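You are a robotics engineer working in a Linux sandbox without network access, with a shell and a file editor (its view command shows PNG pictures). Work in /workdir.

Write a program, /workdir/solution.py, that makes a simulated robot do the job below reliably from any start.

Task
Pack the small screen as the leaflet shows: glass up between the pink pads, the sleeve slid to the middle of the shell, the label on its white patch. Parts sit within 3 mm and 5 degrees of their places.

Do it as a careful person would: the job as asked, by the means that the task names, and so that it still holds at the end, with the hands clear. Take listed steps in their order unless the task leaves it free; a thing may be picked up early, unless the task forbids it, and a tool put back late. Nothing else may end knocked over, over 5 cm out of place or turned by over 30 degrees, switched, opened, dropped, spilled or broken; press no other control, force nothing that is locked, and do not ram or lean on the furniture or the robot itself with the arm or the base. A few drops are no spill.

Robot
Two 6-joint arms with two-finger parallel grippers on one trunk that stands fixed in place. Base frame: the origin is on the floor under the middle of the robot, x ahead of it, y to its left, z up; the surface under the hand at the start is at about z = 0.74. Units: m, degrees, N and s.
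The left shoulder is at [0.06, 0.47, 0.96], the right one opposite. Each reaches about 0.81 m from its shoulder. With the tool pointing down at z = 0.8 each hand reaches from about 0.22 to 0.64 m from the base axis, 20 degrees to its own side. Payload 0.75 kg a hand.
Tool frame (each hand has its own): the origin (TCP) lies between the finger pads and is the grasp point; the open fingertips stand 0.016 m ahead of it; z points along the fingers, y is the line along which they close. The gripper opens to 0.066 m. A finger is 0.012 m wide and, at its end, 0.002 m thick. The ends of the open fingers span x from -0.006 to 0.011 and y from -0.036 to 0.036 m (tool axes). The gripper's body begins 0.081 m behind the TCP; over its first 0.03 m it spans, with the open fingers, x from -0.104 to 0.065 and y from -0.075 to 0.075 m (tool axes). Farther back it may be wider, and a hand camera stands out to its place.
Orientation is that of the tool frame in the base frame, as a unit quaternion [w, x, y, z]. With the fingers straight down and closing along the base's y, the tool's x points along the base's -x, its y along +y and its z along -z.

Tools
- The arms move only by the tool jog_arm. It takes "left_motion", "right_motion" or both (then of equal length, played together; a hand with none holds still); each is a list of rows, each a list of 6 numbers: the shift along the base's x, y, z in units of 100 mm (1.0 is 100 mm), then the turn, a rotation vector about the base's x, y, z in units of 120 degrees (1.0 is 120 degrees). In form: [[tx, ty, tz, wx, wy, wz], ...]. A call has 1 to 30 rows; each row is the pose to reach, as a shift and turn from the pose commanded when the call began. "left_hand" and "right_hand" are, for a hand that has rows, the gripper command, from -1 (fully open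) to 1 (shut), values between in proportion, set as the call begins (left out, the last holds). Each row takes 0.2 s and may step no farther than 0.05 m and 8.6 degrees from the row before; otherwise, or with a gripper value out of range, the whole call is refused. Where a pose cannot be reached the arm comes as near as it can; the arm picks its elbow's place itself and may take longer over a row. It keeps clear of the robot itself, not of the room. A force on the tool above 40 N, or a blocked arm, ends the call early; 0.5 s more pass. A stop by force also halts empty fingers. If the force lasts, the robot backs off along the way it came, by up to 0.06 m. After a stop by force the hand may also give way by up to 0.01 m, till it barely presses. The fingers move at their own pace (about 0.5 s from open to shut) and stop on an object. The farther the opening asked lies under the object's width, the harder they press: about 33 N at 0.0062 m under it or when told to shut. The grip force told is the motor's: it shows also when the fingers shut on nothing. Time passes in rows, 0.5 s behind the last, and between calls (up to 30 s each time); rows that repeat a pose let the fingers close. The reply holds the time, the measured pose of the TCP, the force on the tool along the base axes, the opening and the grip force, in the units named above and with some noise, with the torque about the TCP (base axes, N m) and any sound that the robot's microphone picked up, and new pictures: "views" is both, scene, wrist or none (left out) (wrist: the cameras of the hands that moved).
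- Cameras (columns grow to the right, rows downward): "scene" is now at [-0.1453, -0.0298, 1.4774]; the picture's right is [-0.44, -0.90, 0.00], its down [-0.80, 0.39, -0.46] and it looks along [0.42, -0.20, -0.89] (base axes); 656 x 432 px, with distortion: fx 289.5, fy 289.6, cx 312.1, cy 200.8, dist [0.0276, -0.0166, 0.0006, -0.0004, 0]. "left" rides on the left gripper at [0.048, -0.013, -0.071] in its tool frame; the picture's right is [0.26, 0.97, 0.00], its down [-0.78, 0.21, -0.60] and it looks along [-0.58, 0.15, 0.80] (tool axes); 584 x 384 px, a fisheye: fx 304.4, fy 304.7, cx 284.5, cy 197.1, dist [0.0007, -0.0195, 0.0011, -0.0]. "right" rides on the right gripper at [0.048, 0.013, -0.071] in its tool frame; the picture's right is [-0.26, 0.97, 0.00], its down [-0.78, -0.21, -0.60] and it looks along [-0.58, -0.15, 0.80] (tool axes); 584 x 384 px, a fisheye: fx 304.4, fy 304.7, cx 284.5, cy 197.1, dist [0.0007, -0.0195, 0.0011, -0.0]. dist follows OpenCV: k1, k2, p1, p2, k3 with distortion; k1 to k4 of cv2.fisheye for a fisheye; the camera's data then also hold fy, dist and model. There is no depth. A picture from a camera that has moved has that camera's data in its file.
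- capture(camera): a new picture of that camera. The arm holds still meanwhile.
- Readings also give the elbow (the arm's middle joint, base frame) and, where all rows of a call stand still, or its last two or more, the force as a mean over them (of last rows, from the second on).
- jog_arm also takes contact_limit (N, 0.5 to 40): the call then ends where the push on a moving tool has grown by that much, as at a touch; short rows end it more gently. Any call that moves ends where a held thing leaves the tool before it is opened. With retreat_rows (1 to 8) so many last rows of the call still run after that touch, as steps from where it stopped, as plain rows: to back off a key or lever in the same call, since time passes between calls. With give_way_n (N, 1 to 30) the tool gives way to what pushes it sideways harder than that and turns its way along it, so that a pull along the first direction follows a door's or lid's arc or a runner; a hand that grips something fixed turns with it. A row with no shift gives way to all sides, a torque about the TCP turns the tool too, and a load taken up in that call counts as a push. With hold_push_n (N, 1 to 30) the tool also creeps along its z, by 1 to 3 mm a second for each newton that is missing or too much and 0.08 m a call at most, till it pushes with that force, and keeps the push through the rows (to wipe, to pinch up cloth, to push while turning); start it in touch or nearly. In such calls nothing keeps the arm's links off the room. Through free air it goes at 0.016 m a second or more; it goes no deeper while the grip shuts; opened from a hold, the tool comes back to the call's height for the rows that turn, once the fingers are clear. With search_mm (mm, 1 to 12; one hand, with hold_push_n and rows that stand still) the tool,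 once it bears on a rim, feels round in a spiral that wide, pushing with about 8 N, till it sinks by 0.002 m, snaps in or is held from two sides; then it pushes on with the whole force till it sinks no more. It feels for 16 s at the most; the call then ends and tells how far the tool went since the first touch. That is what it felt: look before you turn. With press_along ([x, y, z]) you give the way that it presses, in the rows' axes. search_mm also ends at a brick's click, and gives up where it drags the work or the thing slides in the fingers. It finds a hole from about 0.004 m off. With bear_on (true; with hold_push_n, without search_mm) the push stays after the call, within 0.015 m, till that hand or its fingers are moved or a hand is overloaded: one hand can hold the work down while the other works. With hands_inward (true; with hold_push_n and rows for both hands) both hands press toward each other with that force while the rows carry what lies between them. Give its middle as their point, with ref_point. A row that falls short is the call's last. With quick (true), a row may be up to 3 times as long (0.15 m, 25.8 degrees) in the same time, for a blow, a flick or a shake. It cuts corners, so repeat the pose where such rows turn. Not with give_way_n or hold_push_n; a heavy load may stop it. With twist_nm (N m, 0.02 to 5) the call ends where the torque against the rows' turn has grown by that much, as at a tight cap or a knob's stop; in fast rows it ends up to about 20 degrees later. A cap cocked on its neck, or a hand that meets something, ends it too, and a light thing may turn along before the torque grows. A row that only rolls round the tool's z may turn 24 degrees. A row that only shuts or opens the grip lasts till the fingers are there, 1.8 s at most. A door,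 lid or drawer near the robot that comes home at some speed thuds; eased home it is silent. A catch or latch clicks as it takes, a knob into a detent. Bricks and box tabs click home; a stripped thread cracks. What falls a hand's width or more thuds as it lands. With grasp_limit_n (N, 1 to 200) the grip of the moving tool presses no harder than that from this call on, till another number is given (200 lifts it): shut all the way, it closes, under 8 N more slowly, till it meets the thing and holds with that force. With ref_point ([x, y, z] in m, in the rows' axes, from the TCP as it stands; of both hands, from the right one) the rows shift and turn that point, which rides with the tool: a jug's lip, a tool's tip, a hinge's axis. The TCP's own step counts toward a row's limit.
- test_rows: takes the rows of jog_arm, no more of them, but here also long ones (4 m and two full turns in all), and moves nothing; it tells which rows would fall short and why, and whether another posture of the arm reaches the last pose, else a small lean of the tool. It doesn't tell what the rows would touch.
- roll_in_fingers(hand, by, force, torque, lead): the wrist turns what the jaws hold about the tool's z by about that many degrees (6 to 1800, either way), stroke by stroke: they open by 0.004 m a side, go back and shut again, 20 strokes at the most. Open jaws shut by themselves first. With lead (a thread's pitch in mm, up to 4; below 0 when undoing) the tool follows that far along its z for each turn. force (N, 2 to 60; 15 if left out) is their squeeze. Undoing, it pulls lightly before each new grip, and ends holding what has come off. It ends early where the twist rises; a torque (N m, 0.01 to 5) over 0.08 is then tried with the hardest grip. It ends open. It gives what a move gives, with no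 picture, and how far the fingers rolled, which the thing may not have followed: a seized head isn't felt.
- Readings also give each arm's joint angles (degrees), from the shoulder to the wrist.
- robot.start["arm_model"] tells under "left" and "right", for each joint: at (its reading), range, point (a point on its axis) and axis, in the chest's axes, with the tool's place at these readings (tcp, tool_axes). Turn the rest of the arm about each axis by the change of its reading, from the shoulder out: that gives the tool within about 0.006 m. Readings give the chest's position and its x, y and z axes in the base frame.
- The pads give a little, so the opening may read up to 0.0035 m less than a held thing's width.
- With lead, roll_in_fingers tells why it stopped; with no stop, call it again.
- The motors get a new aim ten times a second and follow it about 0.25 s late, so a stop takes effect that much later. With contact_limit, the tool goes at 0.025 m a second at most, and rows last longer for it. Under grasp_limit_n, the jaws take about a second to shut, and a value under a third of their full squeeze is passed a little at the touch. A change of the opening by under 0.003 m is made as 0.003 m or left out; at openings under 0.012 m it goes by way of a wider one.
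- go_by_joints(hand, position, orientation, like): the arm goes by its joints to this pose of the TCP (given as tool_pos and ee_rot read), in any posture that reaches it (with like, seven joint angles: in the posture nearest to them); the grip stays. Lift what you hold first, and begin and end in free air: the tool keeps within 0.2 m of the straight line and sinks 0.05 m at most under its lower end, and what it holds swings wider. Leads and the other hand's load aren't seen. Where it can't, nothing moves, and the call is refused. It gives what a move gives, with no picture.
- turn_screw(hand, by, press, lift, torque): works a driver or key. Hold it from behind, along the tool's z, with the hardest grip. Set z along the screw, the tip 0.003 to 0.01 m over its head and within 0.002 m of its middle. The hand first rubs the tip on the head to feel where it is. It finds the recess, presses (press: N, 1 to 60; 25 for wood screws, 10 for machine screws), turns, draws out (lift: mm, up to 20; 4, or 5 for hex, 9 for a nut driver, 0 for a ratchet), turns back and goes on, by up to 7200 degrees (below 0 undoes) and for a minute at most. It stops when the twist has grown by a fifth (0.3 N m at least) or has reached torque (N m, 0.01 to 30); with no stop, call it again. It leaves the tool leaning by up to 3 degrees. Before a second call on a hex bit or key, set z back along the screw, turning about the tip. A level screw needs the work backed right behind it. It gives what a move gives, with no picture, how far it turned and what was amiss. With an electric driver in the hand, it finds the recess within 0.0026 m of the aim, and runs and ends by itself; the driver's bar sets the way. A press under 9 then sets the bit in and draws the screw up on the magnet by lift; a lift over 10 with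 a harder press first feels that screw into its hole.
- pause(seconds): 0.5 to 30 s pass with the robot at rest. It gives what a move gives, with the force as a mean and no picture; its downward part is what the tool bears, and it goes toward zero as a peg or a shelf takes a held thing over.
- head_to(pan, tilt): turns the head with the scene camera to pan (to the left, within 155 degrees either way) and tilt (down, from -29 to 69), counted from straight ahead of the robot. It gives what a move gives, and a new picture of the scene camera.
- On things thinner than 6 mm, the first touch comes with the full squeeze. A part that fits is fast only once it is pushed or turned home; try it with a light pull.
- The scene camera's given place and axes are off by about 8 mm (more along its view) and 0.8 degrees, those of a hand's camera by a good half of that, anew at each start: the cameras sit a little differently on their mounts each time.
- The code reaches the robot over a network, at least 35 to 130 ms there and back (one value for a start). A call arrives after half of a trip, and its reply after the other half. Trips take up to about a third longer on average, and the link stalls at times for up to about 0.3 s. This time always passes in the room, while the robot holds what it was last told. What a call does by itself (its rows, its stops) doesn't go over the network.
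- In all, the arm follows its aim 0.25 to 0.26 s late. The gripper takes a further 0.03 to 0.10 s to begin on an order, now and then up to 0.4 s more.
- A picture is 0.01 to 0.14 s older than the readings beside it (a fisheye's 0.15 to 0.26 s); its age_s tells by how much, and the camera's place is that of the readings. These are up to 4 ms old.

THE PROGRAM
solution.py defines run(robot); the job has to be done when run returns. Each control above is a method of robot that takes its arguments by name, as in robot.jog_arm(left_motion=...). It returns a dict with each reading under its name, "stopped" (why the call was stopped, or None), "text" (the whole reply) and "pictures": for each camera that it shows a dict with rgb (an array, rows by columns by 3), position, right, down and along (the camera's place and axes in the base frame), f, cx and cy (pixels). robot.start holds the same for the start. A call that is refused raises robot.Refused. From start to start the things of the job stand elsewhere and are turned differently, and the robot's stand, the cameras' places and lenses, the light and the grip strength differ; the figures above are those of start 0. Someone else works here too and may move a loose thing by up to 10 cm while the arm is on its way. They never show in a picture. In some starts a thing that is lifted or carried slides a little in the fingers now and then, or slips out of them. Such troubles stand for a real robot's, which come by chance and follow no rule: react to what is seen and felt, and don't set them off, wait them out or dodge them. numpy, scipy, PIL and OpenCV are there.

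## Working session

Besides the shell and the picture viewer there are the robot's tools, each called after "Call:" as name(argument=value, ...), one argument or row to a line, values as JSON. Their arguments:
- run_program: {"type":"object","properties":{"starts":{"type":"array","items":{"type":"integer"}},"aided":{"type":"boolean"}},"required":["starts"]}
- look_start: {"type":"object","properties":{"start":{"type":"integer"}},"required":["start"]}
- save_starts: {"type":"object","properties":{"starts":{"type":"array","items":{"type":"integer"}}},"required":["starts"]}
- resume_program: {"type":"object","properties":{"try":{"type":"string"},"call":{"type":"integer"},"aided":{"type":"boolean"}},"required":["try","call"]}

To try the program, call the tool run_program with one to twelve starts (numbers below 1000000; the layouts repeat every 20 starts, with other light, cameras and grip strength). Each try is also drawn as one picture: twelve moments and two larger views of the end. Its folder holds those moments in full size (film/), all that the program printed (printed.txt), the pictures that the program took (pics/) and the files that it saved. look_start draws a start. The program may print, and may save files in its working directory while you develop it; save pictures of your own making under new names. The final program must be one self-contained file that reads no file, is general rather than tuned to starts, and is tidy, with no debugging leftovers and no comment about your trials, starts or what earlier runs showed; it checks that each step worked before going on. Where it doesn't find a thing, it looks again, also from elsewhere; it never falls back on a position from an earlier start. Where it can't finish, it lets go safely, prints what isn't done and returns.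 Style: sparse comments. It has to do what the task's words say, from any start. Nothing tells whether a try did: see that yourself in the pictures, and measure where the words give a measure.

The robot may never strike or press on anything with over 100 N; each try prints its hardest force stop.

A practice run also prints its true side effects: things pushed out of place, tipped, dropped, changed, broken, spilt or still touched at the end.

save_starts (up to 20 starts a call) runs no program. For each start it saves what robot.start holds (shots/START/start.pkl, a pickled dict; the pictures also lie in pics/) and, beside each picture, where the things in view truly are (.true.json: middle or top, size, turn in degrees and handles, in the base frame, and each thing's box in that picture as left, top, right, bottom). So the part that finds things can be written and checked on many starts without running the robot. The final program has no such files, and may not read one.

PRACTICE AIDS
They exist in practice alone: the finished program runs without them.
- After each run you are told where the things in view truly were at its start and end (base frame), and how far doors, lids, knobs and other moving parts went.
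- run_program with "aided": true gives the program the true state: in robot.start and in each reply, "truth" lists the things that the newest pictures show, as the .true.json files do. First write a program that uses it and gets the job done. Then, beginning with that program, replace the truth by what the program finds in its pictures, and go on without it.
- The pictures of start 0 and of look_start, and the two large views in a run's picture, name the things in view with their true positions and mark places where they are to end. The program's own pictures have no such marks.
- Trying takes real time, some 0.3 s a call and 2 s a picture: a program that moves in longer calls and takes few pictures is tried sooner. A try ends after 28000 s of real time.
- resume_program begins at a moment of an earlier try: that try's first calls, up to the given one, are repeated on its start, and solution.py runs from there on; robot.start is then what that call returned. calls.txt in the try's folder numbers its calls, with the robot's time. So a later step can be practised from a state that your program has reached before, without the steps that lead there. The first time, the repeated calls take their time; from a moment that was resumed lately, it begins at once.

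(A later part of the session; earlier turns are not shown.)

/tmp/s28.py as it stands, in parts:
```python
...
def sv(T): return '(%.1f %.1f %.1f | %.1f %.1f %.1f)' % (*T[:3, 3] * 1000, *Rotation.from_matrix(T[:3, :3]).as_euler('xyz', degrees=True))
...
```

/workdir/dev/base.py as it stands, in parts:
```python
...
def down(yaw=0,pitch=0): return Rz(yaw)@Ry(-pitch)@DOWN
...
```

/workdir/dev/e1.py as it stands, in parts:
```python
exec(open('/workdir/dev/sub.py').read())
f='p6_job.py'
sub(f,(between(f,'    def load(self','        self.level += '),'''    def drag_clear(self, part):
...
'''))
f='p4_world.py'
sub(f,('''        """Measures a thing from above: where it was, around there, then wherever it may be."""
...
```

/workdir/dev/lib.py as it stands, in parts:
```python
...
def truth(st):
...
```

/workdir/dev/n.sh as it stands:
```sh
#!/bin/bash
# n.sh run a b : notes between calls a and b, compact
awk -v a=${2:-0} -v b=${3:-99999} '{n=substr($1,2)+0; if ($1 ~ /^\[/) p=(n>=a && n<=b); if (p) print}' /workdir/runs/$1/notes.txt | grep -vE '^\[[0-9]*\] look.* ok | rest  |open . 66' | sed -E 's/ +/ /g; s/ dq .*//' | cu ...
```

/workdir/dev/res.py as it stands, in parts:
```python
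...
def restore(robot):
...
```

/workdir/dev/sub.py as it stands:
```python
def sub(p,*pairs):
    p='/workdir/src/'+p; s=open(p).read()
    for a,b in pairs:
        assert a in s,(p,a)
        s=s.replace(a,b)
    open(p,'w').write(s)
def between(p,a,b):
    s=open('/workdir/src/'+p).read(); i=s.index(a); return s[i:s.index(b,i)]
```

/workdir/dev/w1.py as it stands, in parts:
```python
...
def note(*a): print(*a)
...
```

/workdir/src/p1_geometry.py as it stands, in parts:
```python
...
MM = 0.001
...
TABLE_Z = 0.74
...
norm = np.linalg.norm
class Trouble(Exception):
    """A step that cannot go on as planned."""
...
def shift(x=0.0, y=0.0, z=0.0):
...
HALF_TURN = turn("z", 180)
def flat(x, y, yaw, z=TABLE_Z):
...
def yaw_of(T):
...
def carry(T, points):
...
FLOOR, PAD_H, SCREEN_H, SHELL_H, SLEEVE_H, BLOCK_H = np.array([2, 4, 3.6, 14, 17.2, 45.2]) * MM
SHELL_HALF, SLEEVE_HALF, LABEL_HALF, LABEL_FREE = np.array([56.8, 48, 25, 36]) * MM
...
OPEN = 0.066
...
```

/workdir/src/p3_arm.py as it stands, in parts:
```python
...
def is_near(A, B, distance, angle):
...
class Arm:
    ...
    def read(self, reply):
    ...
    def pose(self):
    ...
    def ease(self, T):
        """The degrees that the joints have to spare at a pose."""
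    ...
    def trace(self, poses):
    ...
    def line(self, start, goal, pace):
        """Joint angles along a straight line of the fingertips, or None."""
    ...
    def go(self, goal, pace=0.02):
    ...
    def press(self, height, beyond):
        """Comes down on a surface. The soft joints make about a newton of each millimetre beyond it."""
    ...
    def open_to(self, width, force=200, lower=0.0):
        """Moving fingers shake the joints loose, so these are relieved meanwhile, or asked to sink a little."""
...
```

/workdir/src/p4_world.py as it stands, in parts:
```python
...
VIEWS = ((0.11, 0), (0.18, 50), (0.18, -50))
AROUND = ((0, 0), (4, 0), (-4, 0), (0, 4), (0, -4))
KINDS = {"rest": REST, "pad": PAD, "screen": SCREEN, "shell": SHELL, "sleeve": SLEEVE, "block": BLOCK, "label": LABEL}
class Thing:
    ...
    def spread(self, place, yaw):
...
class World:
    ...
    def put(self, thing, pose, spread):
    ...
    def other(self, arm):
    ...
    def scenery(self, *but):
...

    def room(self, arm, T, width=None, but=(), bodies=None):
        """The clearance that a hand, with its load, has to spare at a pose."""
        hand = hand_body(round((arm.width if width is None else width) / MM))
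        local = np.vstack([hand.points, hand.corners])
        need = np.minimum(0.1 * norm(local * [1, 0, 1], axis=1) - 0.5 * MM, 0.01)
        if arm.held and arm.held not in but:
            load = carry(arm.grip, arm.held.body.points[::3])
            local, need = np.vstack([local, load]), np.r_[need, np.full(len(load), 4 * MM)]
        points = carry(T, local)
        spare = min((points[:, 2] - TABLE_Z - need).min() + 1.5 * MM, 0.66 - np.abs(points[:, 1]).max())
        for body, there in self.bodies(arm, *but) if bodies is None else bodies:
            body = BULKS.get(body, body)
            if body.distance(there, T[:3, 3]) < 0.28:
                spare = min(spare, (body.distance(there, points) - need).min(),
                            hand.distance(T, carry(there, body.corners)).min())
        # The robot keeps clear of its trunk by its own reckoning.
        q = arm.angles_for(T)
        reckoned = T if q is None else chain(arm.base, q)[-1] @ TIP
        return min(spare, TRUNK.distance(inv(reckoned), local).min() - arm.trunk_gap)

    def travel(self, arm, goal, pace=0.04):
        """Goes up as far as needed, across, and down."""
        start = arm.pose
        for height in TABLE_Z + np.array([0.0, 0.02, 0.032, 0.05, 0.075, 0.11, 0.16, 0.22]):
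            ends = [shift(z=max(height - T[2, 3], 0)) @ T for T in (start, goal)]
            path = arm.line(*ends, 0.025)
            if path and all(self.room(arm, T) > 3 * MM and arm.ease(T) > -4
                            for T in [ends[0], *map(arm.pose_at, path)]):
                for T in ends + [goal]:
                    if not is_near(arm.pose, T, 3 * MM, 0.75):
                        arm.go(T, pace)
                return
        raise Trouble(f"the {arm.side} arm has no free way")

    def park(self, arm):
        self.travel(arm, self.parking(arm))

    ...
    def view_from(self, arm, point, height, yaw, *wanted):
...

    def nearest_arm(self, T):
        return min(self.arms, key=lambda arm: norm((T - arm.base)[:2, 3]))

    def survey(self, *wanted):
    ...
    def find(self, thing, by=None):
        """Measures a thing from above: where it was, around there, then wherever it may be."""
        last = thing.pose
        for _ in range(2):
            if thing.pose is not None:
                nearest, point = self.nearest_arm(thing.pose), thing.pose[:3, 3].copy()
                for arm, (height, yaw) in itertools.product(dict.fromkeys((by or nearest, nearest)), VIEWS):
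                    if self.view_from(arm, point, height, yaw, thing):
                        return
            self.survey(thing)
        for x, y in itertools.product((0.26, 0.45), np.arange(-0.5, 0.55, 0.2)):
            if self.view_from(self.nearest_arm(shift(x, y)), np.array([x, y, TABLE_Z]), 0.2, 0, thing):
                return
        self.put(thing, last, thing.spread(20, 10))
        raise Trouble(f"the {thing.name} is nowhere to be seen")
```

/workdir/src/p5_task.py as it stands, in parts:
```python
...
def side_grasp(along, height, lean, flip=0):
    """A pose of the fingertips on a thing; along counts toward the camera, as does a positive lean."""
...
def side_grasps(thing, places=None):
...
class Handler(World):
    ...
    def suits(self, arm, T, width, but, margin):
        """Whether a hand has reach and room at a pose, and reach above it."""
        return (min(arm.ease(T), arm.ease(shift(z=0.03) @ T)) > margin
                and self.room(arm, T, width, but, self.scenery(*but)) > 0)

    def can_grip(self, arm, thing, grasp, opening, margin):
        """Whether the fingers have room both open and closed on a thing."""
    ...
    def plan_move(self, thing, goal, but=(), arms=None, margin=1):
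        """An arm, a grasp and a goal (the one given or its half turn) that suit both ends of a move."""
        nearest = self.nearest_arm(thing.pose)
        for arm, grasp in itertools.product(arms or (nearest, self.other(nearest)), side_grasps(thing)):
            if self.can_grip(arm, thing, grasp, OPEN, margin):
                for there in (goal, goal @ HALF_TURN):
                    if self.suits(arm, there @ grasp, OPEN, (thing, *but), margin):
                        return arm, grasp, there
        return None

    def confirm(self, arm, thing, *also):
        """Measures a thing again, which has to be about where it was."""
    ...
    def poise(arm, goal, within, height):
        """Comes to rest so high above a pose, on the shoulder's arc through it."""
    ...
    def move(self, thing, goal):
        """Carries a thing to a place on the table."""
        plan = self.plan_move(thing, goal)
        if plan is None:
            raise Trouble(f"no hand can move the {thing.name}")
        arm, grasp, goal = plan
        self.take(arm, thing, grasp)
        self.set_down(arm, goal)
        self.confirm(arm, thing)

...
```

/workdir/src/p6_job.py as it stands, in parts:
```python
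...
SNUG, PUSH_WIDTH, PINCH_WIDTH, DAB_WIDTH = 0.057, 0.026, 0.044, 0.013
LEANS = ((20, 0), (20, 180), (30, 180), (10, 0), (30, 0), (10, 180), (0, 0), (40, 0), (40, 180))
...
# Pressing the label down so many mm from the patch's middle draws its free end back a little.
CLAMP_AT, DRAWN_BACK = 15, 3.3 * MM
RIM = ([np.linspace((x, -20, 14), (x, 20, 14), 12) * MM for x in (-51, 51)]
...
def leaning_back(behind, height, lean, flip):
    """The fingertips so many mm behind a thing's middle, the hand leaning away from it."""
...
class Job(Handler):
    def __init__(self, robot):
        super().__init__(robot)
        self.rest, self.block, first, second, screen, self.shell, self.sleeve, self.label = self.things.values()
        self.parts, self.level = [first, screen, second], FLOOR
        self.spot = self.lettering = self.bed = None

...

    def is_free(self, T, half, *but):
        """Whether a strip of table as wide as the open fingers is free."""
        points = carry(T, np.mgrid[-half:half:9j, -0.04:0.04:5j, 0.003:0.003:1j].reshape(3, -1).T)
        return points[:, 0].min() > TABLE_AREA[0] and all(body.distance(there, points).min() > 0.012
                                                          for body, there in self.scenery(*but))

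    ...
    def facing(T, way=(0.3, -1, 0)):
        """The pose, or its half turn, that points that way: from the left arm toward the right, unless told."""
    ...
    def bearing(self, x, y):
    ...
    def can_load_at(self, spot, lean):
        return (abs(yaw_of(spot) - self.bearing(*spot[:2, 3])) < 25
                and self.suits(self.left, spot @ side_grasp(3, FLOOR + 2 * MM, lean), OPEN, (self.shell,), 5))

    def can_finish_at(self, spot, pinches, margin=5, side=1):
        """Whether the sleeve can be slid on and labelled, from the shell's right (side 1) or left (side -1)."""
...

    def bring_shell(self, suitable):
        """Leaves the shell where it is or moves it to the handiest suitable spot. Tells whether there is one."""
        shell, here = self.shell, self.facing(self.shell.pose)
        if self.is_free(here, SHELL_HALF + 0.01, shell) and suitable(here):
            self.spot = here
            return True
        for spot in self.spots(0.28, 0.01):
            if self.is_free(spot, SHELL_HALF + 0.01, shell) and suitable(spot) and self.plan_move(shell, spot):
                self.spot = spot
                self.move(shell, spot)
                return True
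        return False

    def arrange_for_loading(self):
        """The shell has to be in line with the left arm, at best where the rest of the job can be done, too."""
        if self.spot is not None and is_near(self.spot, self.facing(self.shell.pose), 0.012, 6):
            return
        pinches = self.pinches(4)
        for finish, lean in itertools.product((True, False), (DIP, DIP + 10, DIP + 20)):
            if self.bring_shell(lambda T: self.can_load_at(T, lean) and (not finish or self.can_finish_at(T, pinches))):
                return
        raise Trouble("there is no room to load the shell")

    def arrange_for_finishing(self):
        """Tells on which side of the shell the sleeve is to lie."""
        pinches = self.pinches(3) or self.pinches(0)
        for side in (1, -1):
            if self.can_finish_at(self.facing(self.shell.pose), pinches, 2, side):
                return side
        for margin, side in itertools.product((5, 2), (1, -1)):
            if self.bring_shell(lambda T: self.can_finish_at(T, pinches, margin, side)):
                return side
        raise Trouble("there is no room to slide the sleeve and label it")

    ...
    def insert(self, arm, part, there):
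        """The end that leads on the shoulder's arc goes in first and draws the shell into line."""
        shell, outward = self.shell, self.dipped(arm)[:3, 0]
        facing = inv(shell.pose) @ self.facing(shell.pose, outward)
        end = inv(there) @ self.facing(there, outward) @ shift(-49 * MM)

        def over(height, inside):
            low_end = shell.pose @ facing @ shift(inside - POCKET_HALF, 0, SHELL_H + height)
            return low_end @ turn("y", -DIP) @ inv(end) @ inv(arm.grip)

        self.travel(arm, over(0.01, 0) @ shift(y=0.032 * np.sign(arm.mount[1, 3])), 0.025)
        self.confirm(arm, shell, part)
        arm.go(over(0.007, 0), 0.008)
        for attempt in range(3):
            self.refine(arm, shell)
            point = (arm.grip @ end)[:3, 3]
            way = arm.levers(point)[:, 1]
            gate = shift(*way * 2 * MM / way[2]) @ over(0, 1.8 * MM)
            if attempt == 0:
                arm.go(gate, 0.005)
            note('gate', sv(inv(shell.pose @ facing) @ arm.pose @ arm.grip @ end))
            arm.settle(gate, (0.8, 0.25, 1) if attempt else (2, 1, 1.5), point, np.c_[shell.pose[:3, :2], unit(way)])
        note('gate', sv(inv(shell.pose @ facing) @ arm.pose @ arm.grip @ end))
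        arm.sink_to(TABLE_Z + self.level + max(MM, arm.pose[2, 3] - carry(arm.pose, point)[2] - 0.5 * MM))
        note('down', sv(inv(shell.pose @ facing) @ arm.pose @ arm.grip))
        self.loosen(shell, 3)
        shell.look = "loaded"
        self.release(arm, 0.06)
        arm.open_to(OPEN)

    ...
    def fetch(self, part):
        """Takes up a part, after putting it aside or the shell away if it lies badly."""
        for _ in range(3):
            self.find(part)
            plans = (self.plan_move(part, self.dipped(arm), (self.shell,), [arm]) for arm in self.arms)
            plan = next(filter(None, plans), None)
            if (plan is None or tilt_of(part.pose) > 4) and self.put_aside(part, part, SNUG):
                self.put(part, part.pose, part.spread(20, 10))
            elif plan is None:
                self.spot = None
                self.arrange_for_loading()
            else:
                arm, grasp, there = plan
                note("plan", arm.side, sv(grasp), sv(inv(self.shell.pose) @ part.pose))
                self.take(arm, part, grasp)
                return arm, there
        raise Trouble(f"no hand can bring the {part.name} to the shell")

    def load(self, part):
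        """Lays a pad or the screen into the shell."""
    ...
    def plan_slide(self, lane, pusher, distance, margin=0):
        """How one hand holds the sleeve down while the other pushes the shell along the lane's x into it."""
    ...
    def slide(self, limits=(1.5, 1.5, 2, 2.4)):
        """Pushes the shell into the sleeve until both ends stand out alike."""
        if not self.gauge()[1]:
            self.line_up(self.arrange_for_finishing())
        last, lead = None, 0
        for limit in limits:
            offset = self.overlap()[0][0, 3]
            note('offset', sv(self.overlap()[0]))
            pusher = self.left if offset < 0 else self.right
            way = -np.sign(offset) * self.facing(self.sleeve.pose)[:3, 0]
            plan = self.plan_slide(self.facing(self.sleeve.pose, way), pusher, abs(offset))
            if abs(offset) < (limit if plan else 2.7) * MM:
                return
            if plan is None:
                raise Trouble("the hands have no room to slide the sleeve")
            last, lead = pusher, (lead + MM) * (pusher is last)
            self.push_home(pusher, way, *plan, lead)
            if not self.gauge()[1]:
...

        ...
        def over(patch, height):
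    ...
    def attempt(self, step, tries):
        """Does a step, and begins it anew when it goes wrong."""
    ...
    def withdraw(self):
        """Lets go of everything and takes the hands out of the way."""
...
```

```bash
cd /workdir; cat > /tmp/e.py <<'EOF'
exec(open('/workdir/dev/sub.py').read())
sub('p4_world.py',
(between('p4_world.py','    def travel(self','    def park(self'),
'''    def is_clear(self, arm, start, goal):
        path = arm.line(start, goal, 0.025)
        return bool(path) and all(self.room(arm, T) > 3 * MM and arm.ease(T) > -4
                                  for T in [start, *map(arm.pose_at, path)])

    def travel(self, arm, goal, pace=0.04):
        """Goes up as far as needed, across, and down. Where the hand has no room to turn, it swings out ahead."""
        for (first, last), height in itertools.product(DETOURS, HEIGHTS):
            start, end = (shift(z=max(TABLE_Z + height - T[2, 3], 0)) @ T for T in (arm.pose, goal))
            stops = [start, shift(first) @ start, shift(last) @ end, end]
            if all(self.is_clear(arm, *leg) for leg in zip(stops, stops[1:])):
                for T in stops + [goal]:
                    if not is_near(arm.pose, T, 3 * MM, 0.75):
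                        arm.go(T, pace)
                return
        raise Trouble(f"the {arm.side} arm has no free way")

'''),
('''AROUND = ''','''HEIGHTS = (0, 0.02, 0.032, 0.05, 0.075, 0.11, 0.16, 0.22)
DETOURS = ((0, 0), (0, 0.05), (0.05, 0), (0.05, 0.05), (0, 0.1), (0.1, 0), (0.1, 0.1))
AROUND = '''),
('''    def nearest_arm(self, T):
        return min(self.arms, key=lambda arm: norm((T - arm.base)[:2, 3]))
''','''    def by_distance(self, T):
        return sorted(self.arms, key=lambda arm: norm((T - arm.base)[:2, 3]))
'''),
('''nearest, point = self.nearest_arm(thing.pose), thing''','''nearest, point = self.by_distance(thing.pose)[0], thing'''),
('''self.view_from(self.nearest_arm(shift(x, y)), np''','''self.view_from(self.by_distance(shift(x, y))[0], np'''),
)
sub('p5_task.py',
('''        nearest = self.nearest_arm(thing.pose)
        for arm, grasp in itertools.product(arms or (nearest, self.other(nearest)), side_grasps(thing)):''',
'''        for arm, grasp in itertools.product(arms or self.by_distance(thing.pose), side_grasps(thing)):'''))
sub('p6_job.py',
('15, 3.3 * MM','15, 4.8 * MM'),
('''        return (abs(yaw_of(spot) - self.bearing(*spot[:2, 3])) < 25
                and self.suits(self.left, spot @ side_grasp(3, FLOOR + 2 * MM, lean), OPEN, (self.shell,), 5))
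''','''        T = spot @ side_grasp(3, FLOOR + 2 * MM, lean)
        return (abs(yaw_of(spot) - self.bearing(*spot[:2, 3])) < 25
                and all(self.suits(self.left, shift(x) @ T, OPEN, (self.shell,), 5) for x in (0, -0.012)))
'''),
('''        self.travel(arm, over(0.01, 0) @ shift(y=0.032 * np.sign(arm.mount[1, 3])), 0.025)
''','''        beside = [over(height, 0) @ shift(y=0.032 * np.sign(arm.mount[1, 3])) for height in (0.01, 0.025, 0.045, 0.065)]
        self.travel(arm, next((T for T in beside if self.room(arm, T, bodies=[]) > 9 * MM), beside[-1]), 0.025)
'''),
('''        arm.go(over(0.007, 0), 0.008)
''','''        arm.go(shift(z=arm.pose[2, 3] - over(0.01, 0)[2, 3]) @ over(0.007, 0), 0.008)
        if not is_near(arm.pose, over(0.007, 0), 0.01, 90):
            arm.go(over(0.007, 0), 0.008)
'''),
('''            plan = self.plan_slide(self.facing(self.sleeve.pose, way), pusher, abs(offset))
''','''            lane = self.facing(self.sleeve.pose, way)
            plan = self.plan_slide(lane, pusher, abs(offset)) or self.plan_slide(lane, pusher, abs(offset), -3)
'''),
('''    def bring_shell(self, suitable):''','''    def draw_out(self, thing, top):
        """If a thing lies too near the trunk for any grip, the fingertips on its top slide it outward."""
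        x, y = thing.pose[:2, 3]
        if x > 0.275 or any(self.can_grip(arm, thing, grasp, OPEN, 1) for arm in self.arms for grasp in side_grasps(thing)):
            return
        ways = [shift(to - x, aside) for to in (0.295, 0.28) for aside in (0, -0.04, 0.04, -0.08, 0.08, -0.12, 0.12)]
        ways = [way for way in ways if self.is_free(way @ flat(x, y, yaw_of(thing.pose)), SHELL_HALF, thing)]
        for way, arm, lean in itertools.product(ways, self.by_distance(thing.pose), LEANS):
            touch = flat(x, y, 180) @ leaning_back(8, top, *lean)
            if all(self.suits(arm, T @ touch, PUSH_WIDTH, (thing,), 1) for T in (shift(-0.008), way)):
                note('drag', arm.side, lean, sv(way), sv(thing.pose))
                self.park(self.other(arm))
                self.travel(arm, shift(z=0.05) @ touch)
                self.confirm(arm, thing)
                arm.open_to(PUSH_WIDTH)
                self.poise(arm, touch, 3, 8 * MM)
                arm.press(touch[2, 3], 3 * MM)
                arm.trace([shift(*share * way[:2, 3], -4 * MM) @ touch for share in np.linspace(0, 1, 20)])
                note('dragged', sv(arm.pose), arm.reply[arm.side + '_ft_force'])
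                arm.go(shift(z=0.03) @ arm.pose, 0.008)
                arm.open_to(OPEN)
                self.put(thing, way @ thing.pose, thing.spread(20, 10))
                self.find(thing)
                return

    def bring_shell(self, suitable):'''),
('''        pinches = self.pinches(4)
''','''        self.draw_out(self.shell, self.level)
        pinches = self.pinches(4)
'''),
('''        pinches = self.pinches(3) or self.pinches(0)
        for side''','''        self.draw_out(self.shell, self.level)
        self.draw_out(self.sleeve, SLEEVE_H)
        pinches = self.pinches(3) or self.pinches(0)
        for side'''),
('''            self.find(part)
            plans''','''            self.find(part)
            self.draw_out(part, part.pose[2, 3] - TABLE_Z + 3 * MM)
            plans'''),
)
EOF
python /tmp/e.py; cd dev; cat y9.py; cat > y12.py <<'EOF'

def run(robot):
    job = restore(robot)
    job.left.trunk_gap = 0.011
    try:
        for step in (lambda: job.load(job.parts[2]), job.slide, job.bring_label, job.lay_label, job.smooth, lambda: job.slide((2.2, 2.2, 2.5)), job.inspect):
            job.attempt(step, 4)
    finally: job.withdraw()
EOF
python res.py 068_start59 355 y12.py
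```

```text
def run(robot):
    w=restore(robot)
    part=next(p for p in w.parts if p.pose is not None)
    try: w.attempt(lambda: w.load(part),6)
    except Trouble as e: print('gave up',e)
2003 solution.py
```

Call:
resume_program(
  try="068_start59",
  call=355,
)

```text
start 59: the program ran to its end; ended at 768 s after 74 calls; force stops 0; side effects: none; picture: runs/071_start59/film.png
truly, at the start (base frame, m): moulded screen shell middle [0.398, -0.197, 0.747], turned -68.0 degrees; foam pad middle [0.394, 0.013, 0.756], turned 2.0 degrees; small phone screen middle [0.39, 0.108, 0.756], turned 2.0 degrees; foam pad middle [0.387, 0.203, 0.756], turned 2.0 degrees; card sleeve middle [0.352, -0.386, 0.749], turned 76.0 degrees; sleeve label middle [0.45, -0.479, 0.785], turned 1.0 degrees; ribbed pad rest middle [0.39, 0.108, 0.747], turned -88.0 degrees; label block middle [0.477, -0.478, 0.762], turned -89.0 degrees; sleeve leaflet middle [0.669, -0.079, 0.873], turned -80.0 degrees
truly, at the end (base frame, m): moulded screen shell middle [0.285, -0.072, 0.747], turned 112.0 degrees; foam pad middle [0.285, -0.071, 0.744], turned 112.0 degrees; small phone screen middle [0.285, -0.071, 0.748], turned 112.0 degrees; foam pad middle [0.22, 0.197, 0.742], turned 92.0 degrees; card sleeve middle [0.352, -0.386, 0.749], turned 76.0 degrees; sleeve label middle [0.45, -0.479, 0.785], turned 1.0 degrees; label block middle [0.477, -0.478, 0.762], turned -89.0 degrees; ribbed pad rest middle [0.39, 0.108, 0.747], turned -88.0 degrees
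Trying again, since no hand can bring the second pad to the shell.
Trying again, since no hand can bring the second pad to the shell.
Trying again, since no hand can bring the second pad to the shell.
     ~~~~^^^^^
  File "solution.py", line 1916, in run
    job.attempt(step, 4)
    ~~~~~~~~~~~^^^^^^^^^
  File "solution.py", line 1856, in attempt
    return step()
  File "solution.py", line 1915, in <lambda>
    for step in (lambda: job.load(job.parts[2]), job.slide, job.bring_label, job.lay_label, job.smooth, lambda: job.slide((2.2, 2.2, 2.5)), job.inspect):
                         ~~~~~~~~^^^^^^^^^^^^^^
  File "solution.py", line 1503, in load
    arm, there = self.fetch(part)
                 ~~~~~~~~~~^^^^^^
  File "solution.py", line 1494, in fetch
    raise Trouble(f"no hand can bring the {part.name} to the shell")
<run_path>.Trouble: no hand can bring the second pad to the shell
```

```bash
cd /workdir/dev; grep -c "drag" ../runs/071_start59/notes.txt; cat > q4.py <<'EOF'
from w1 import *
w,L=load('068_start59',355); w.left.trunk_gap=0.011
thing=w.parts[2]; x,y=thing.pose[:2,3]; print(sv(thing.pose), sv(w.rest.pose), w.right.trunk_gap)
print([(a.side,sv(g)) for a in w.arms for g in side_grasps(thing) if w.can_grip(a,thing,g,OPEN,1)][:3])
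for to in (0.295,0.28,0.265): print(to,[w.is_free(flat(to,y+a,yaw_of(thing.pose)),SHELL_HALF,thing) for a in (0, -0.04, 0.04, -0.08, 0.08, -0.12, 0.12)])
for lean in LEANS:
    touch = flat(x, y, 180) @ leaning_back(8, 0.003, *lean)
    print(lean, [('%.0f'%w.left.ease(T@touch), '%.1f'%(w.room(w.left,T@touch,PUSH_WIDTH,(thing,),w.scenery(thing))*1000)) for T in (shift(-0.008),shift(0.06))])
EOF
python q4.py
```

```text
0
(213.2 196.7 739.6 | -0.1 -0.4 92.9) (383.9 109.6 739.9 | 0.0 0.0 2.6) 0.011
[]
0.295 [False, False, False, False, False, False, False]
0.28 [False, False, False, False, False, False, False]
0.265 [False, False, False, False, False, False, False]
(20, 0) [('26', '3.7'), ('23', '3.7')]
(20, 180) [('34', '3.7'), ('34', '3.7')]
(30, 180) [('34', '3.4'), ('28', '3.4')]
(10, 0) [('24', '3.9'), ('30', '3.9')]
(30, 0) [('19', '3.4'), ('18', '3.4')]
(10, 180) [('25', '-8.3'), ('31', '3.9')]
(0, 0) [('15', '2.7'), ('20', '2.3')]
(40, 0) [('15', '3.3'), ('15', '3.3')]
(40, 180) [('28', '-2.3'), ('22', '2.5')]
```

```bash
cd /workdir; cat > /tmp/e.py <<'EOF'
exec(open('/workdir/dev/sub.py').read())
sub('p6_job.py',
('''        if x > 0.275 or any(self.can_grip(arm, thing, grasp, OPEN, 1) for arm in self.arms for grasp in side_grasps(thing)):
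            return
        ways = [shift(to - x, aside) for to in (0.295, 0.28) for aside in (0, -0.04, 0.04, -0.08, 0.08, -0.12, 0.12)]
        ways = [way for way in ways if self.is_free(way @ flat(x, y, yaw_of(thing.pose)), SHELL_HALF, thing)]
''','''        grasps = itertools.product(self.arms, side_grasps(thing))
        if x > 0.26 or any(self.can_grip(arm, thing, grasp, OPEN, 1) for arm, grasp in grasps):
            return
        ways = [shift(to - x, aside) for aside in (0, -0.04, 0.04, -0.08, 0.08, -0.12, 0.12) for to in (0.295, 0.275)]
        ways = [way for way in ways if self.is_free(way @ flat(x, y, yaw_of(thing.pose)), SHELL_HALF, thing, side=0.03)]
'''),
('''    def is_free(self, T, half, *but):
        """Whether a strip of table as wide as the open fingers is free."""
        points = carry(T, np.mgrid[-half:half:9j, -0.04:0.04:5j, 0.003:0.003:1j].reshape(3, -1).T)''',
'''    def is_free(self, T, half, *but, side=0.04):
        """Whether a strip of table is free; unless told, it is as wide as the open fingers."""
        points = carry(T, np.mgrid[-half:half:9j, -side:side:5j, 0.003:0.003:1j].reshape(3, -1).T)'''))
EOF
python /tmp/e.py; cd dev; python res.py 068_start59 355 y12.py
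```

```text
2004 solution.py
```

Call:
resume_program(
  try="068_start59",
  call=355,
)

```text
start 59: the program ran to its end; ended at 1080 s after 288 calls; force stops 0; side effects: none; picture: runs/072_start59/film.png
truly, at the start (base frame, m): moulded screen shell middle [0.398, -0.197, 0.747], turned -68.0 degrees; foam pad middle [0.394, 0.013, 0.756], turned 2.0 degrees; small phone screen middle [0.39, 0.108, 0.756], turned 2.0 degrees; foam pad middle [0.387, 0.203, 0.756], turned 2.0 degrees; card sleeve middle [0.352, -0.386, 0.749], turned 76.0 degrees; sleeve label middle [0.45, -0.479, 0.785], turned 1.0 degrees; ribbed pad rest middle [0.39, 0.108, 0.747], turned -88.0 degrees; label block middle [0.477, -0.478, 0.762], turned -89.0 degrees; sleeve leaflet middle [0.669, -0.079, 0.873], turned -80.0 degrees
truly, at the end (base frame, m): moulded screen shell middle [0.264, 0.009, 0.747], turned 93.0 degrees; foam pad middle [0.264, 0.01, 0.744], turned 93.0 degrees; small phone screen middle [0.264, 0.009, 0.748], turned 93.0 degrees; foam pad middle [0.264, 0.01, 0.751], turned -87.0 degrees; card sleeve middle [0.269, -0.108, 0.749], turned -87.0 degrees; sleeve label middle [0.45, -0.479, 0.785], turned 1.0 degrees; label block middle [0.477, -0.478, 0.762], turned -89.0 degrees; ribbed pad rest middle [0.39, 0.108, 0.747], turned -88.0 degrees
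Trying again, since the left arm was stopped: stopped in row 4 (left hand): the held thing left the tool; the commanded pose is now the measured one.
Trying again, since the hands have no room to slide the sleeve.
Trying again, since the hands have no room to slide the sleeve.
Trying again, since the hands have no room to slide the sleeve.
Traceback (most recent call last):
  File "solution.py", line 1982, in run
    try: _run(REC)
         ~~~~^^^^^
  File "solution.py", line 1917, in run
    job.attempt(step, 4)
    ~~~~~~~~~~~^^^^^^^^^
  File "solution.py", line 1857, in attempt
    return step()
  File "solution.py", line 1628, in slide
    raise Trouble("the hands have no room to slide the sleeve")
<run_path>.Trouble: the hands have no room to slide the sleeve
```

```bash
cd /workdir/dev; ./n.sh 072_start59 355 999 | grep -E "drag|TROUBLE|plan|seat|line|offset|aside|second pad q" | head -40; python - <<'EOF'
import pickle
print(sorted(pickle.load(open('/workdir/runs/072_start59/snaps.pkl','rb')))[-30:])
EOF
```

```text
[357] l second pad q 1.00 n 197 d 284 chi 1.4 inn (0.4 0.1 -0.2 | 0.4 0.1 -0.0) (213.1 196.8 739.6 | 0.0 -0.3 92.9)
[360] l second pad q 1.00 n 189 d 295 chi 1.5 inn (0.9 -0.1 -0.4 | 0.7 0.2 0.1) (213.3 197.0 739.4 | 0.1 -0.3 92.9)
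[390] l second pad q 1.00 n 181 d 294 chi 0.9 inn (0.0 -0.4 -0.3 | 0.7 0.3 -0.0) (213.6 197.1 739.4 | 0.2 -0.3 92.9)
[390] drag left (20, 0) (61.4 -80.0 0.0 | 0.0 0.0 0.0) (213.6 197.1 739.4 | 0.2 -0.3 92.9)
[397] l second pad q 0.93 n 148 d 149 chi 3.2 inn (-0.2 0.8 0.5 | 0.6 0.5 0.0) (213.4 196.9 739.7 | 0.4 -0.2 92.9)
[408] dragged (280.4 119.1 744.0 | -179.6 20.6 -0.1) [-4.5, 6.3, 9.2]
[415] l second pad q 1.00 n 148 d 217 chi 0.2 inn (-0.3 -4.9 -0.3 | 0.6 -0.1 3.6) (271.3 119.7 739.8 | 0.6 -0.0 93.6)
[415] plan left (-3.0 0.0 0.4 | 180.0 0.0 180.0) (-179.0 62.4 -0.2 | 0.6 -0.0 161.6)
[419] l second pad q 1.00 n 171 d 152 chi 1.9 inn (0.4 0.3 -0.2 | -0.7 -0.3 -0.1) (271.1 119.8 739.9 | 0.4 -0.2 93.6)
[422] l second pad q 1.00 n 164 d 126 chi 2.1 inn (-0.3 0.3 -0.4 | -0.4 0.1 -0.1) (271.0 119.7 739.8 | 0.3 -0.1 93.5)
[430] TROUBLE the left arm was stopped: stopped in row 4 (left hand): the held thing left the tool; the commanded pose is now the measu
[439] l second pad q 1.00 n 148 d 230 chi 0.1 inn (2.4 -4.7 -0.2 | 0.6 -0.1 3.5) (271.4 119.9 739.8 | 0.6 -0.1 93.5)
[439] plan left (-3.0 0.0 0.4 | 180.0 0.0 180.0) (-178.8 62.9 -0.2 | 0.6 -0.1 161.5)
[443] l second pad q 1.00 n 173 d 151 chi 0.8 inn (0.2 0.3 0.2 | -0.6 0.1 -0.1) (271.2 119.9 740.1 | 0.4 -0.0 93.5)
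[446] l second pad q 1.00 n 166 d 127 chi 0.6 inn (0.1 0.2 -0.1 | -0.2 -0.1 -0.0) (271.1 119.9 740.0 | 0.3 -0.1 93.5)
[457] load second pad q 1.00 n 144 inn (0.2 -0.0 -0.1 | -0.2 0.1 -0.1) grip (-3.3 0.0 -0.2 | 179.7 0.0 -180.0)
[461] load second pad q 1.00 n 144 inn (0.0 0.1 0.1 | 0.2 -0.0 0.1) grip (-3.3 -0.1 -0.3 | 179.8 0.0 180.0)
[464] load second pad q 0.96 n 144 inn (-0.1 0.0 -0.2 | -0.1 -0.5 -0.0) grip (-3.3 -0.1 -0.0 | 179.8 -0.5 -180.0)
[468] load second pad q 0.98 n 144 inn (-0.0 -0.0 0.2 | -0.0 0.4 0.1) grip (-3.3 -0.0 -0.2 | 179.7 -0.1 179.9)
[479] load second pad q 0.97 n 144 inn (0.0 -0.0 -0.1 | 0.0 -0.2 -0.0) grip (-3.3 -0.0 -0.1 | 179.8 -0.3 179.9)
[489] seat second pad share 0.65 1.00/12 1.00/12 1.00/12 1.00/12 1.00/12 1.00/12
[537] line (-360.6 -181.5 0.0 | 0.0 -0.0 17.1) 295.357517875196 81.63928539648603
[573] line (-114.0 -2.6 0.0 | -0.0 0.0 -0.2) 9.24019541794132 2.857523040506025
[608] line (-116.5 1.6 0.0 | -0.0 -0.0 -0.1) 11.742171054481423 -1.4774286008491841
[608] offset (-116.5 1.6 0.0 | -0.0 -0.0 -0.1)
[608] TROUBLE the hands have no room to slide the sleeve
[618] line (-116.8 1.6 0.0 | -0.0 -0.0 -0.2) 11.956974255083582 -1.3908011505153912
[618] offset (-116.8 1.6 0.0 | -0.0 -0.0 -0.2)
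[618] TROUBLE the hands have no room to slide the sleeve
[628] line (-116.8 1.6 0.1 | -0.0 -0.0 -0.2) 11.982633446775171 -1.3610843107455914
[628] offset (-116.8 1.6 0.1 | -0.0 -0.0 -0.2)
[628] TROUBLE the hands have no room to slide the sleeve
[638] line (-116.9 1.5 0.1 | -0.0 -0.0 -0.2) 12.09546595646261 -1.2878172009168916
[638] offset (-116.9 1.5 0.1 | -0.0 -0.0 -0.2)
[638] TROUBLE the hands have no room to slide the sleeve
 File "solution.py", line 1982, in run
 File "solution.py", line 1917, in run
 File "solution.py", line 1857, in attempt
 File "solution.py", line 1628, in slide
[419, 422, 436, 439, 443, 446, 461, 489, 494, 499, 505, 509, 521, 537, 542, 545, 559, 567, 573, 579, 582, 593, 602, 608, 613, 618, 623, 628, 633, 638]
```

```bash
cd /workdir/dev; cat > q5.py <<'EOF'
from w1 import *
w,L=load('072_start59',608); print(w.left.trunk_gap,w.right.trunk_gap, sv(w.sleeve.pose), sv(w.shell.pose), sv(w.spot))
lane=w.facing(w.sleeve.pose); both=(w.shell,w.sleeve)
def info(arm,T): return '%.0f/%.1f/%.1f'%(min(arm.ease(T),arm.ease(shift(z=.03)@T)), w.room(arm,T,PUSH_WIDTH,both,w.scenery(*both))*1000, w.room(arm,T,PUSH_WIDTH,both,[])*1000)
for lean in LEANS:
    hold=HALF_TURN @ leaning_back(34, SLEEVE_H, *lean); push=leaning_back(SHELL_HALF / MM + 7.6 - lean[0] / 10, 3.5 * MM, *lean)
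    print(lean,'hold',info(w.right,lane@hold),'push',[info(w.left,lane@shift(-d)@push) for d in (0,0.127)])
EOF
python q5.py;  ./n.sh 072_start59 355 999 | grep -E " shell q" | awk '{print $1,$(NF-6),$(NF-5),$NF}' | tr '\n' ' '
```

```text
0.011 0.011 (263.5 -107.5 740.0 | 0.0 -0.0 -86.8) (258.6 8.9 740.0 | -0.0 -0.0 -86.9) (260.0 10.0 740.0 | 0.0 0.0 -86.5)
(20, 0) hold 9/15.4/17.8 push ['19/3.4/3.4', '5/-1.5/-1.5']
(20, 180) hold 9/15.9/17.8 push ['18/3.6/3.6', '4/-1.5/-0.9']
(30, 180) hold 10/16.8/17.6 push ['5/3.8/3.8', '1/-2.5/-2.0']
(10, 0) hold 18/14.5/17.4 push ['19/4.3/4.3', '17/-1.1/-1.1']
(30, 0) hold 9/16.3/17.6 push ['6/3.1/3.1', '0/-2.4/-2.4']
(10, 180) hold 17/14.9/17.7 push ['11/4.3/4.3', '16/-0.6/-0.6']
(0, 0) hold 29/13.4/16.2 push ['12/4.6/4.6', '31/-0.8/-0.8']
(40, 0) hold 17/17.3/17.4 push ['0/2.9/2.9', '7/-5.3/-5.3']
(40, 180) hold 18/17.4/17.4 push ['1/3.3/3.3', '8/-4.9/-4.9']
[357] (258.8 9.8 -86.2) [364] (259.1 10.0 -86.1) [367] (259.2 10.1 -86.1) [376] (-24.9 0.0 -179.9) [379] (-24.9 0.0 -179.9) [385] (280.3 -69.7 -68.1) [436] (280.1 -69.5 -68.0) [461] (280.1 -69.3 -68.0) [464] (280.1 -69.2 -68.0) [468] (280.1 -69.2 -68.0) [479] (280.1 -69.2 -68.0) [489] (279.5 -67.6 -67.7) [499] (279.6 -67.6 -67.6) [505] (279.2 -67.6 -67.7) [509] (279.1 -67.6 -67.7) [518] (-26.9 -0.1 -179.4) [521] (-25.6 -0.0 -179.5) [537] (258.9 9.2 -86.9) [573] (258.7 8.9 -86.9) [608] (258.6 8.9 -86.9) [618] (258.5 8.9 -86.9) [628] (258.5 9.0 -86.9) [633] (258.4 8.9 -86.9) [638] (258.4 8.9 -86.9) 
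```

```bash
cd /workdir; cat > /tmp/e.py <<'EOF'
exec(open('/workdir/dev/sub.py').read())
sub('p4_world.py',
('def room(self, arm, T, width=None, but=(), bodies=None):','def room(self, arm, T, width=None, but=(), bodies=None, wary=0.0):'),
('.min() - arm.trunk_gap)','.min() - arm.trunk_gap - wary)'))
sub('p5_task.py',
('''        """Whether a hand has reach and room at a pose, and reach above it."""''',
'''        """Whether a hand has room at a pose, and reach there and above. The margin is for joints and trunk."""'''),
('self.scenery(*but)) > 0)','self.scenery(*but), 1.5 * MM * margin) > 0)'))
sub('p6_job.py',
('''        T = spot @ side_grasp(3, FLOOR + 2 * MM, lean)
        return (abs(yaw_of(spot) - self.bearing(*spot[:2, 3])) < 25
                and all(self.suits(self.left, shift(x) @ T, OPEN, (self.shell,), 5) for x in (0, -0.012)))
''','''        return (abs(yaw_of(spot) - self.bearing(*spot[:2, 3])) < 25
                and self.suits(self.left, spot @ side_grasp(3, FLOOR + 2 * MM, lean), OPEN, (self.shell,), 5))
'''),
('''pinches, 2, side):
                return side
        for margin, side in itertools.product((5, 2), (1, -1)):
            if self.bring_shell(lambda T: self.can_finish_at(T, pinches, margin, side)):''',
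'''pinches, 2 + self.caution, side):
                return side
        for margin, side in itertools.product((5, 2), (1, -1)):
            if self.bring_shell(lambda T: self.can_finish_at(T, pinches, margin + self.caution, side)):'''),
('''        raise Trouble("there is no room to slide the sleeve and label it")''','''        self.caution = 0
        raise Trouble("there is no room to slide the sleeve and label it")'''),
('''            if plan is None:
                raise Trouble("the hands have''','''            if plan is None:
                self.caution += 2
                raise Trouble("the hands have'''),
('''        self.parts, self.level = [first, screen, second], FLOOR
''','''        self.parts, self.level, self.caution = [first, screen, second], FLOOR, 0
'''),
('''        arm.go(shift(z=arm.pose[2, 3] - over(0.01, 0)[2, 3]) @ over(0.007, 0), 0.008)
        if not is_near(arm.pose, over(0.007, 0), 0.01, 90):
            arm.go(over(0.007, 0), 0.008)
''','''        if arm.pose[2, 3] > over(0.018, 0)[2, 3]:
            arm.go(over(0.018, 0), 0.008)
        arm.go(over(0.007, 0), 0.008)
'''))
EOF
python /tmp/e.py; cd dev; sed -i 's/(lambda: job.load(job.parts\[2\]), job.slide,/(job.slide,/' y12.py; python res.py 072_start59 608 y12.py; ls *.py | grep -n "^g[0-9]\|^j"; head -30 j3.py
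```

```text
2005 solution.py

17:g1.py
18:g2.py
19:g3.py
20:g4.py
24:j2.py
25:j3.py
26:jl.py
from lib import *
def data(run,side):
    L=[l for l in pickle.load(open('/workdir/runs/%s/log.pkl'%run,'rb')) if l[0] not in('dev','fit')]
    st=L[0][2]; base=shift(*np.add(st["chest position"], st["arm_model"][side]["point"][1]))
    def rd(r):
        q=np.delete(r[side+"_joint angles"],2)*SIGNS[side]; T=chain(base,q)[-1]; T[:3,3]=r[side+'_tool_pos']; return T
    cmd=rd(st); out=[]
    for n,(name,k,r) in enumerate(L):
        rows=k.get(side+'_motion')
        if rows:
            x=np.array(rows[-1]); T=cmd.copy(); T[:3,3]+=x[:3]/10; T[:3,:3]=cv2.Rodrigues(x[3:]*120*DEG)[0]@cmd[:3,:3]; cmd=T
        if side+'_tool_pos' not in r: continue
        if r.get('stopped') and rows: break
        if n<3 or not (rows or name=='pause'): continue
        T=rd(r); q=solve(base,T); c=solve(base,cmd)
        _,J=slopes(lambda d: np.r_[chain(base,q+d)[-1][:3,3],to_twist(chain(base,q+d)[-1]@inv(T))[3:]],6)
        F=r.get(side+'_mean force',r[side+'_ft_force'])
        tau=J.T@np.r_[F,r[side+'_torque']]/DEG
        fr=chain(np.eye(4),[0,*q[1:]])
        out.append((n,c-q,tau,np.array([fr[2][0,3],fr[4][0,3]-fr[2][0,3],fr[6][0,3]-fr[4][0,3]]),q))
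    return [np.array(x) for x in zip(*out)]
if __name__=='__main__':
  for run,side in (('020_start12','left'),('022_start12','left'),('022_start12','right'),('022_start2','left'),('022_start2','right'),('018_start12','left'),('013_start9','left'),('013_start9','right')):
    n,lead,tau,r,q=data(run,side); print(run,side,len(n))
    for j in range(6):
        A=np.c_[tau[:,j],np.ones(len(n))]
        if j==1: A=np.c_[A,r[:,0]+r[:,1]-0.5]
        x=np.linalg.lstsq(A,lead[:,j],rcond=None)[0]
        print('   j%d'%(j+1),x,'res %.2f of %.2f'%((lead[:,j]-A@x).std(),lead[:,j].std()),end=';' if j%3<2 else '\n')
  n,lead,tau,r,q=data('020_start12','left')
```

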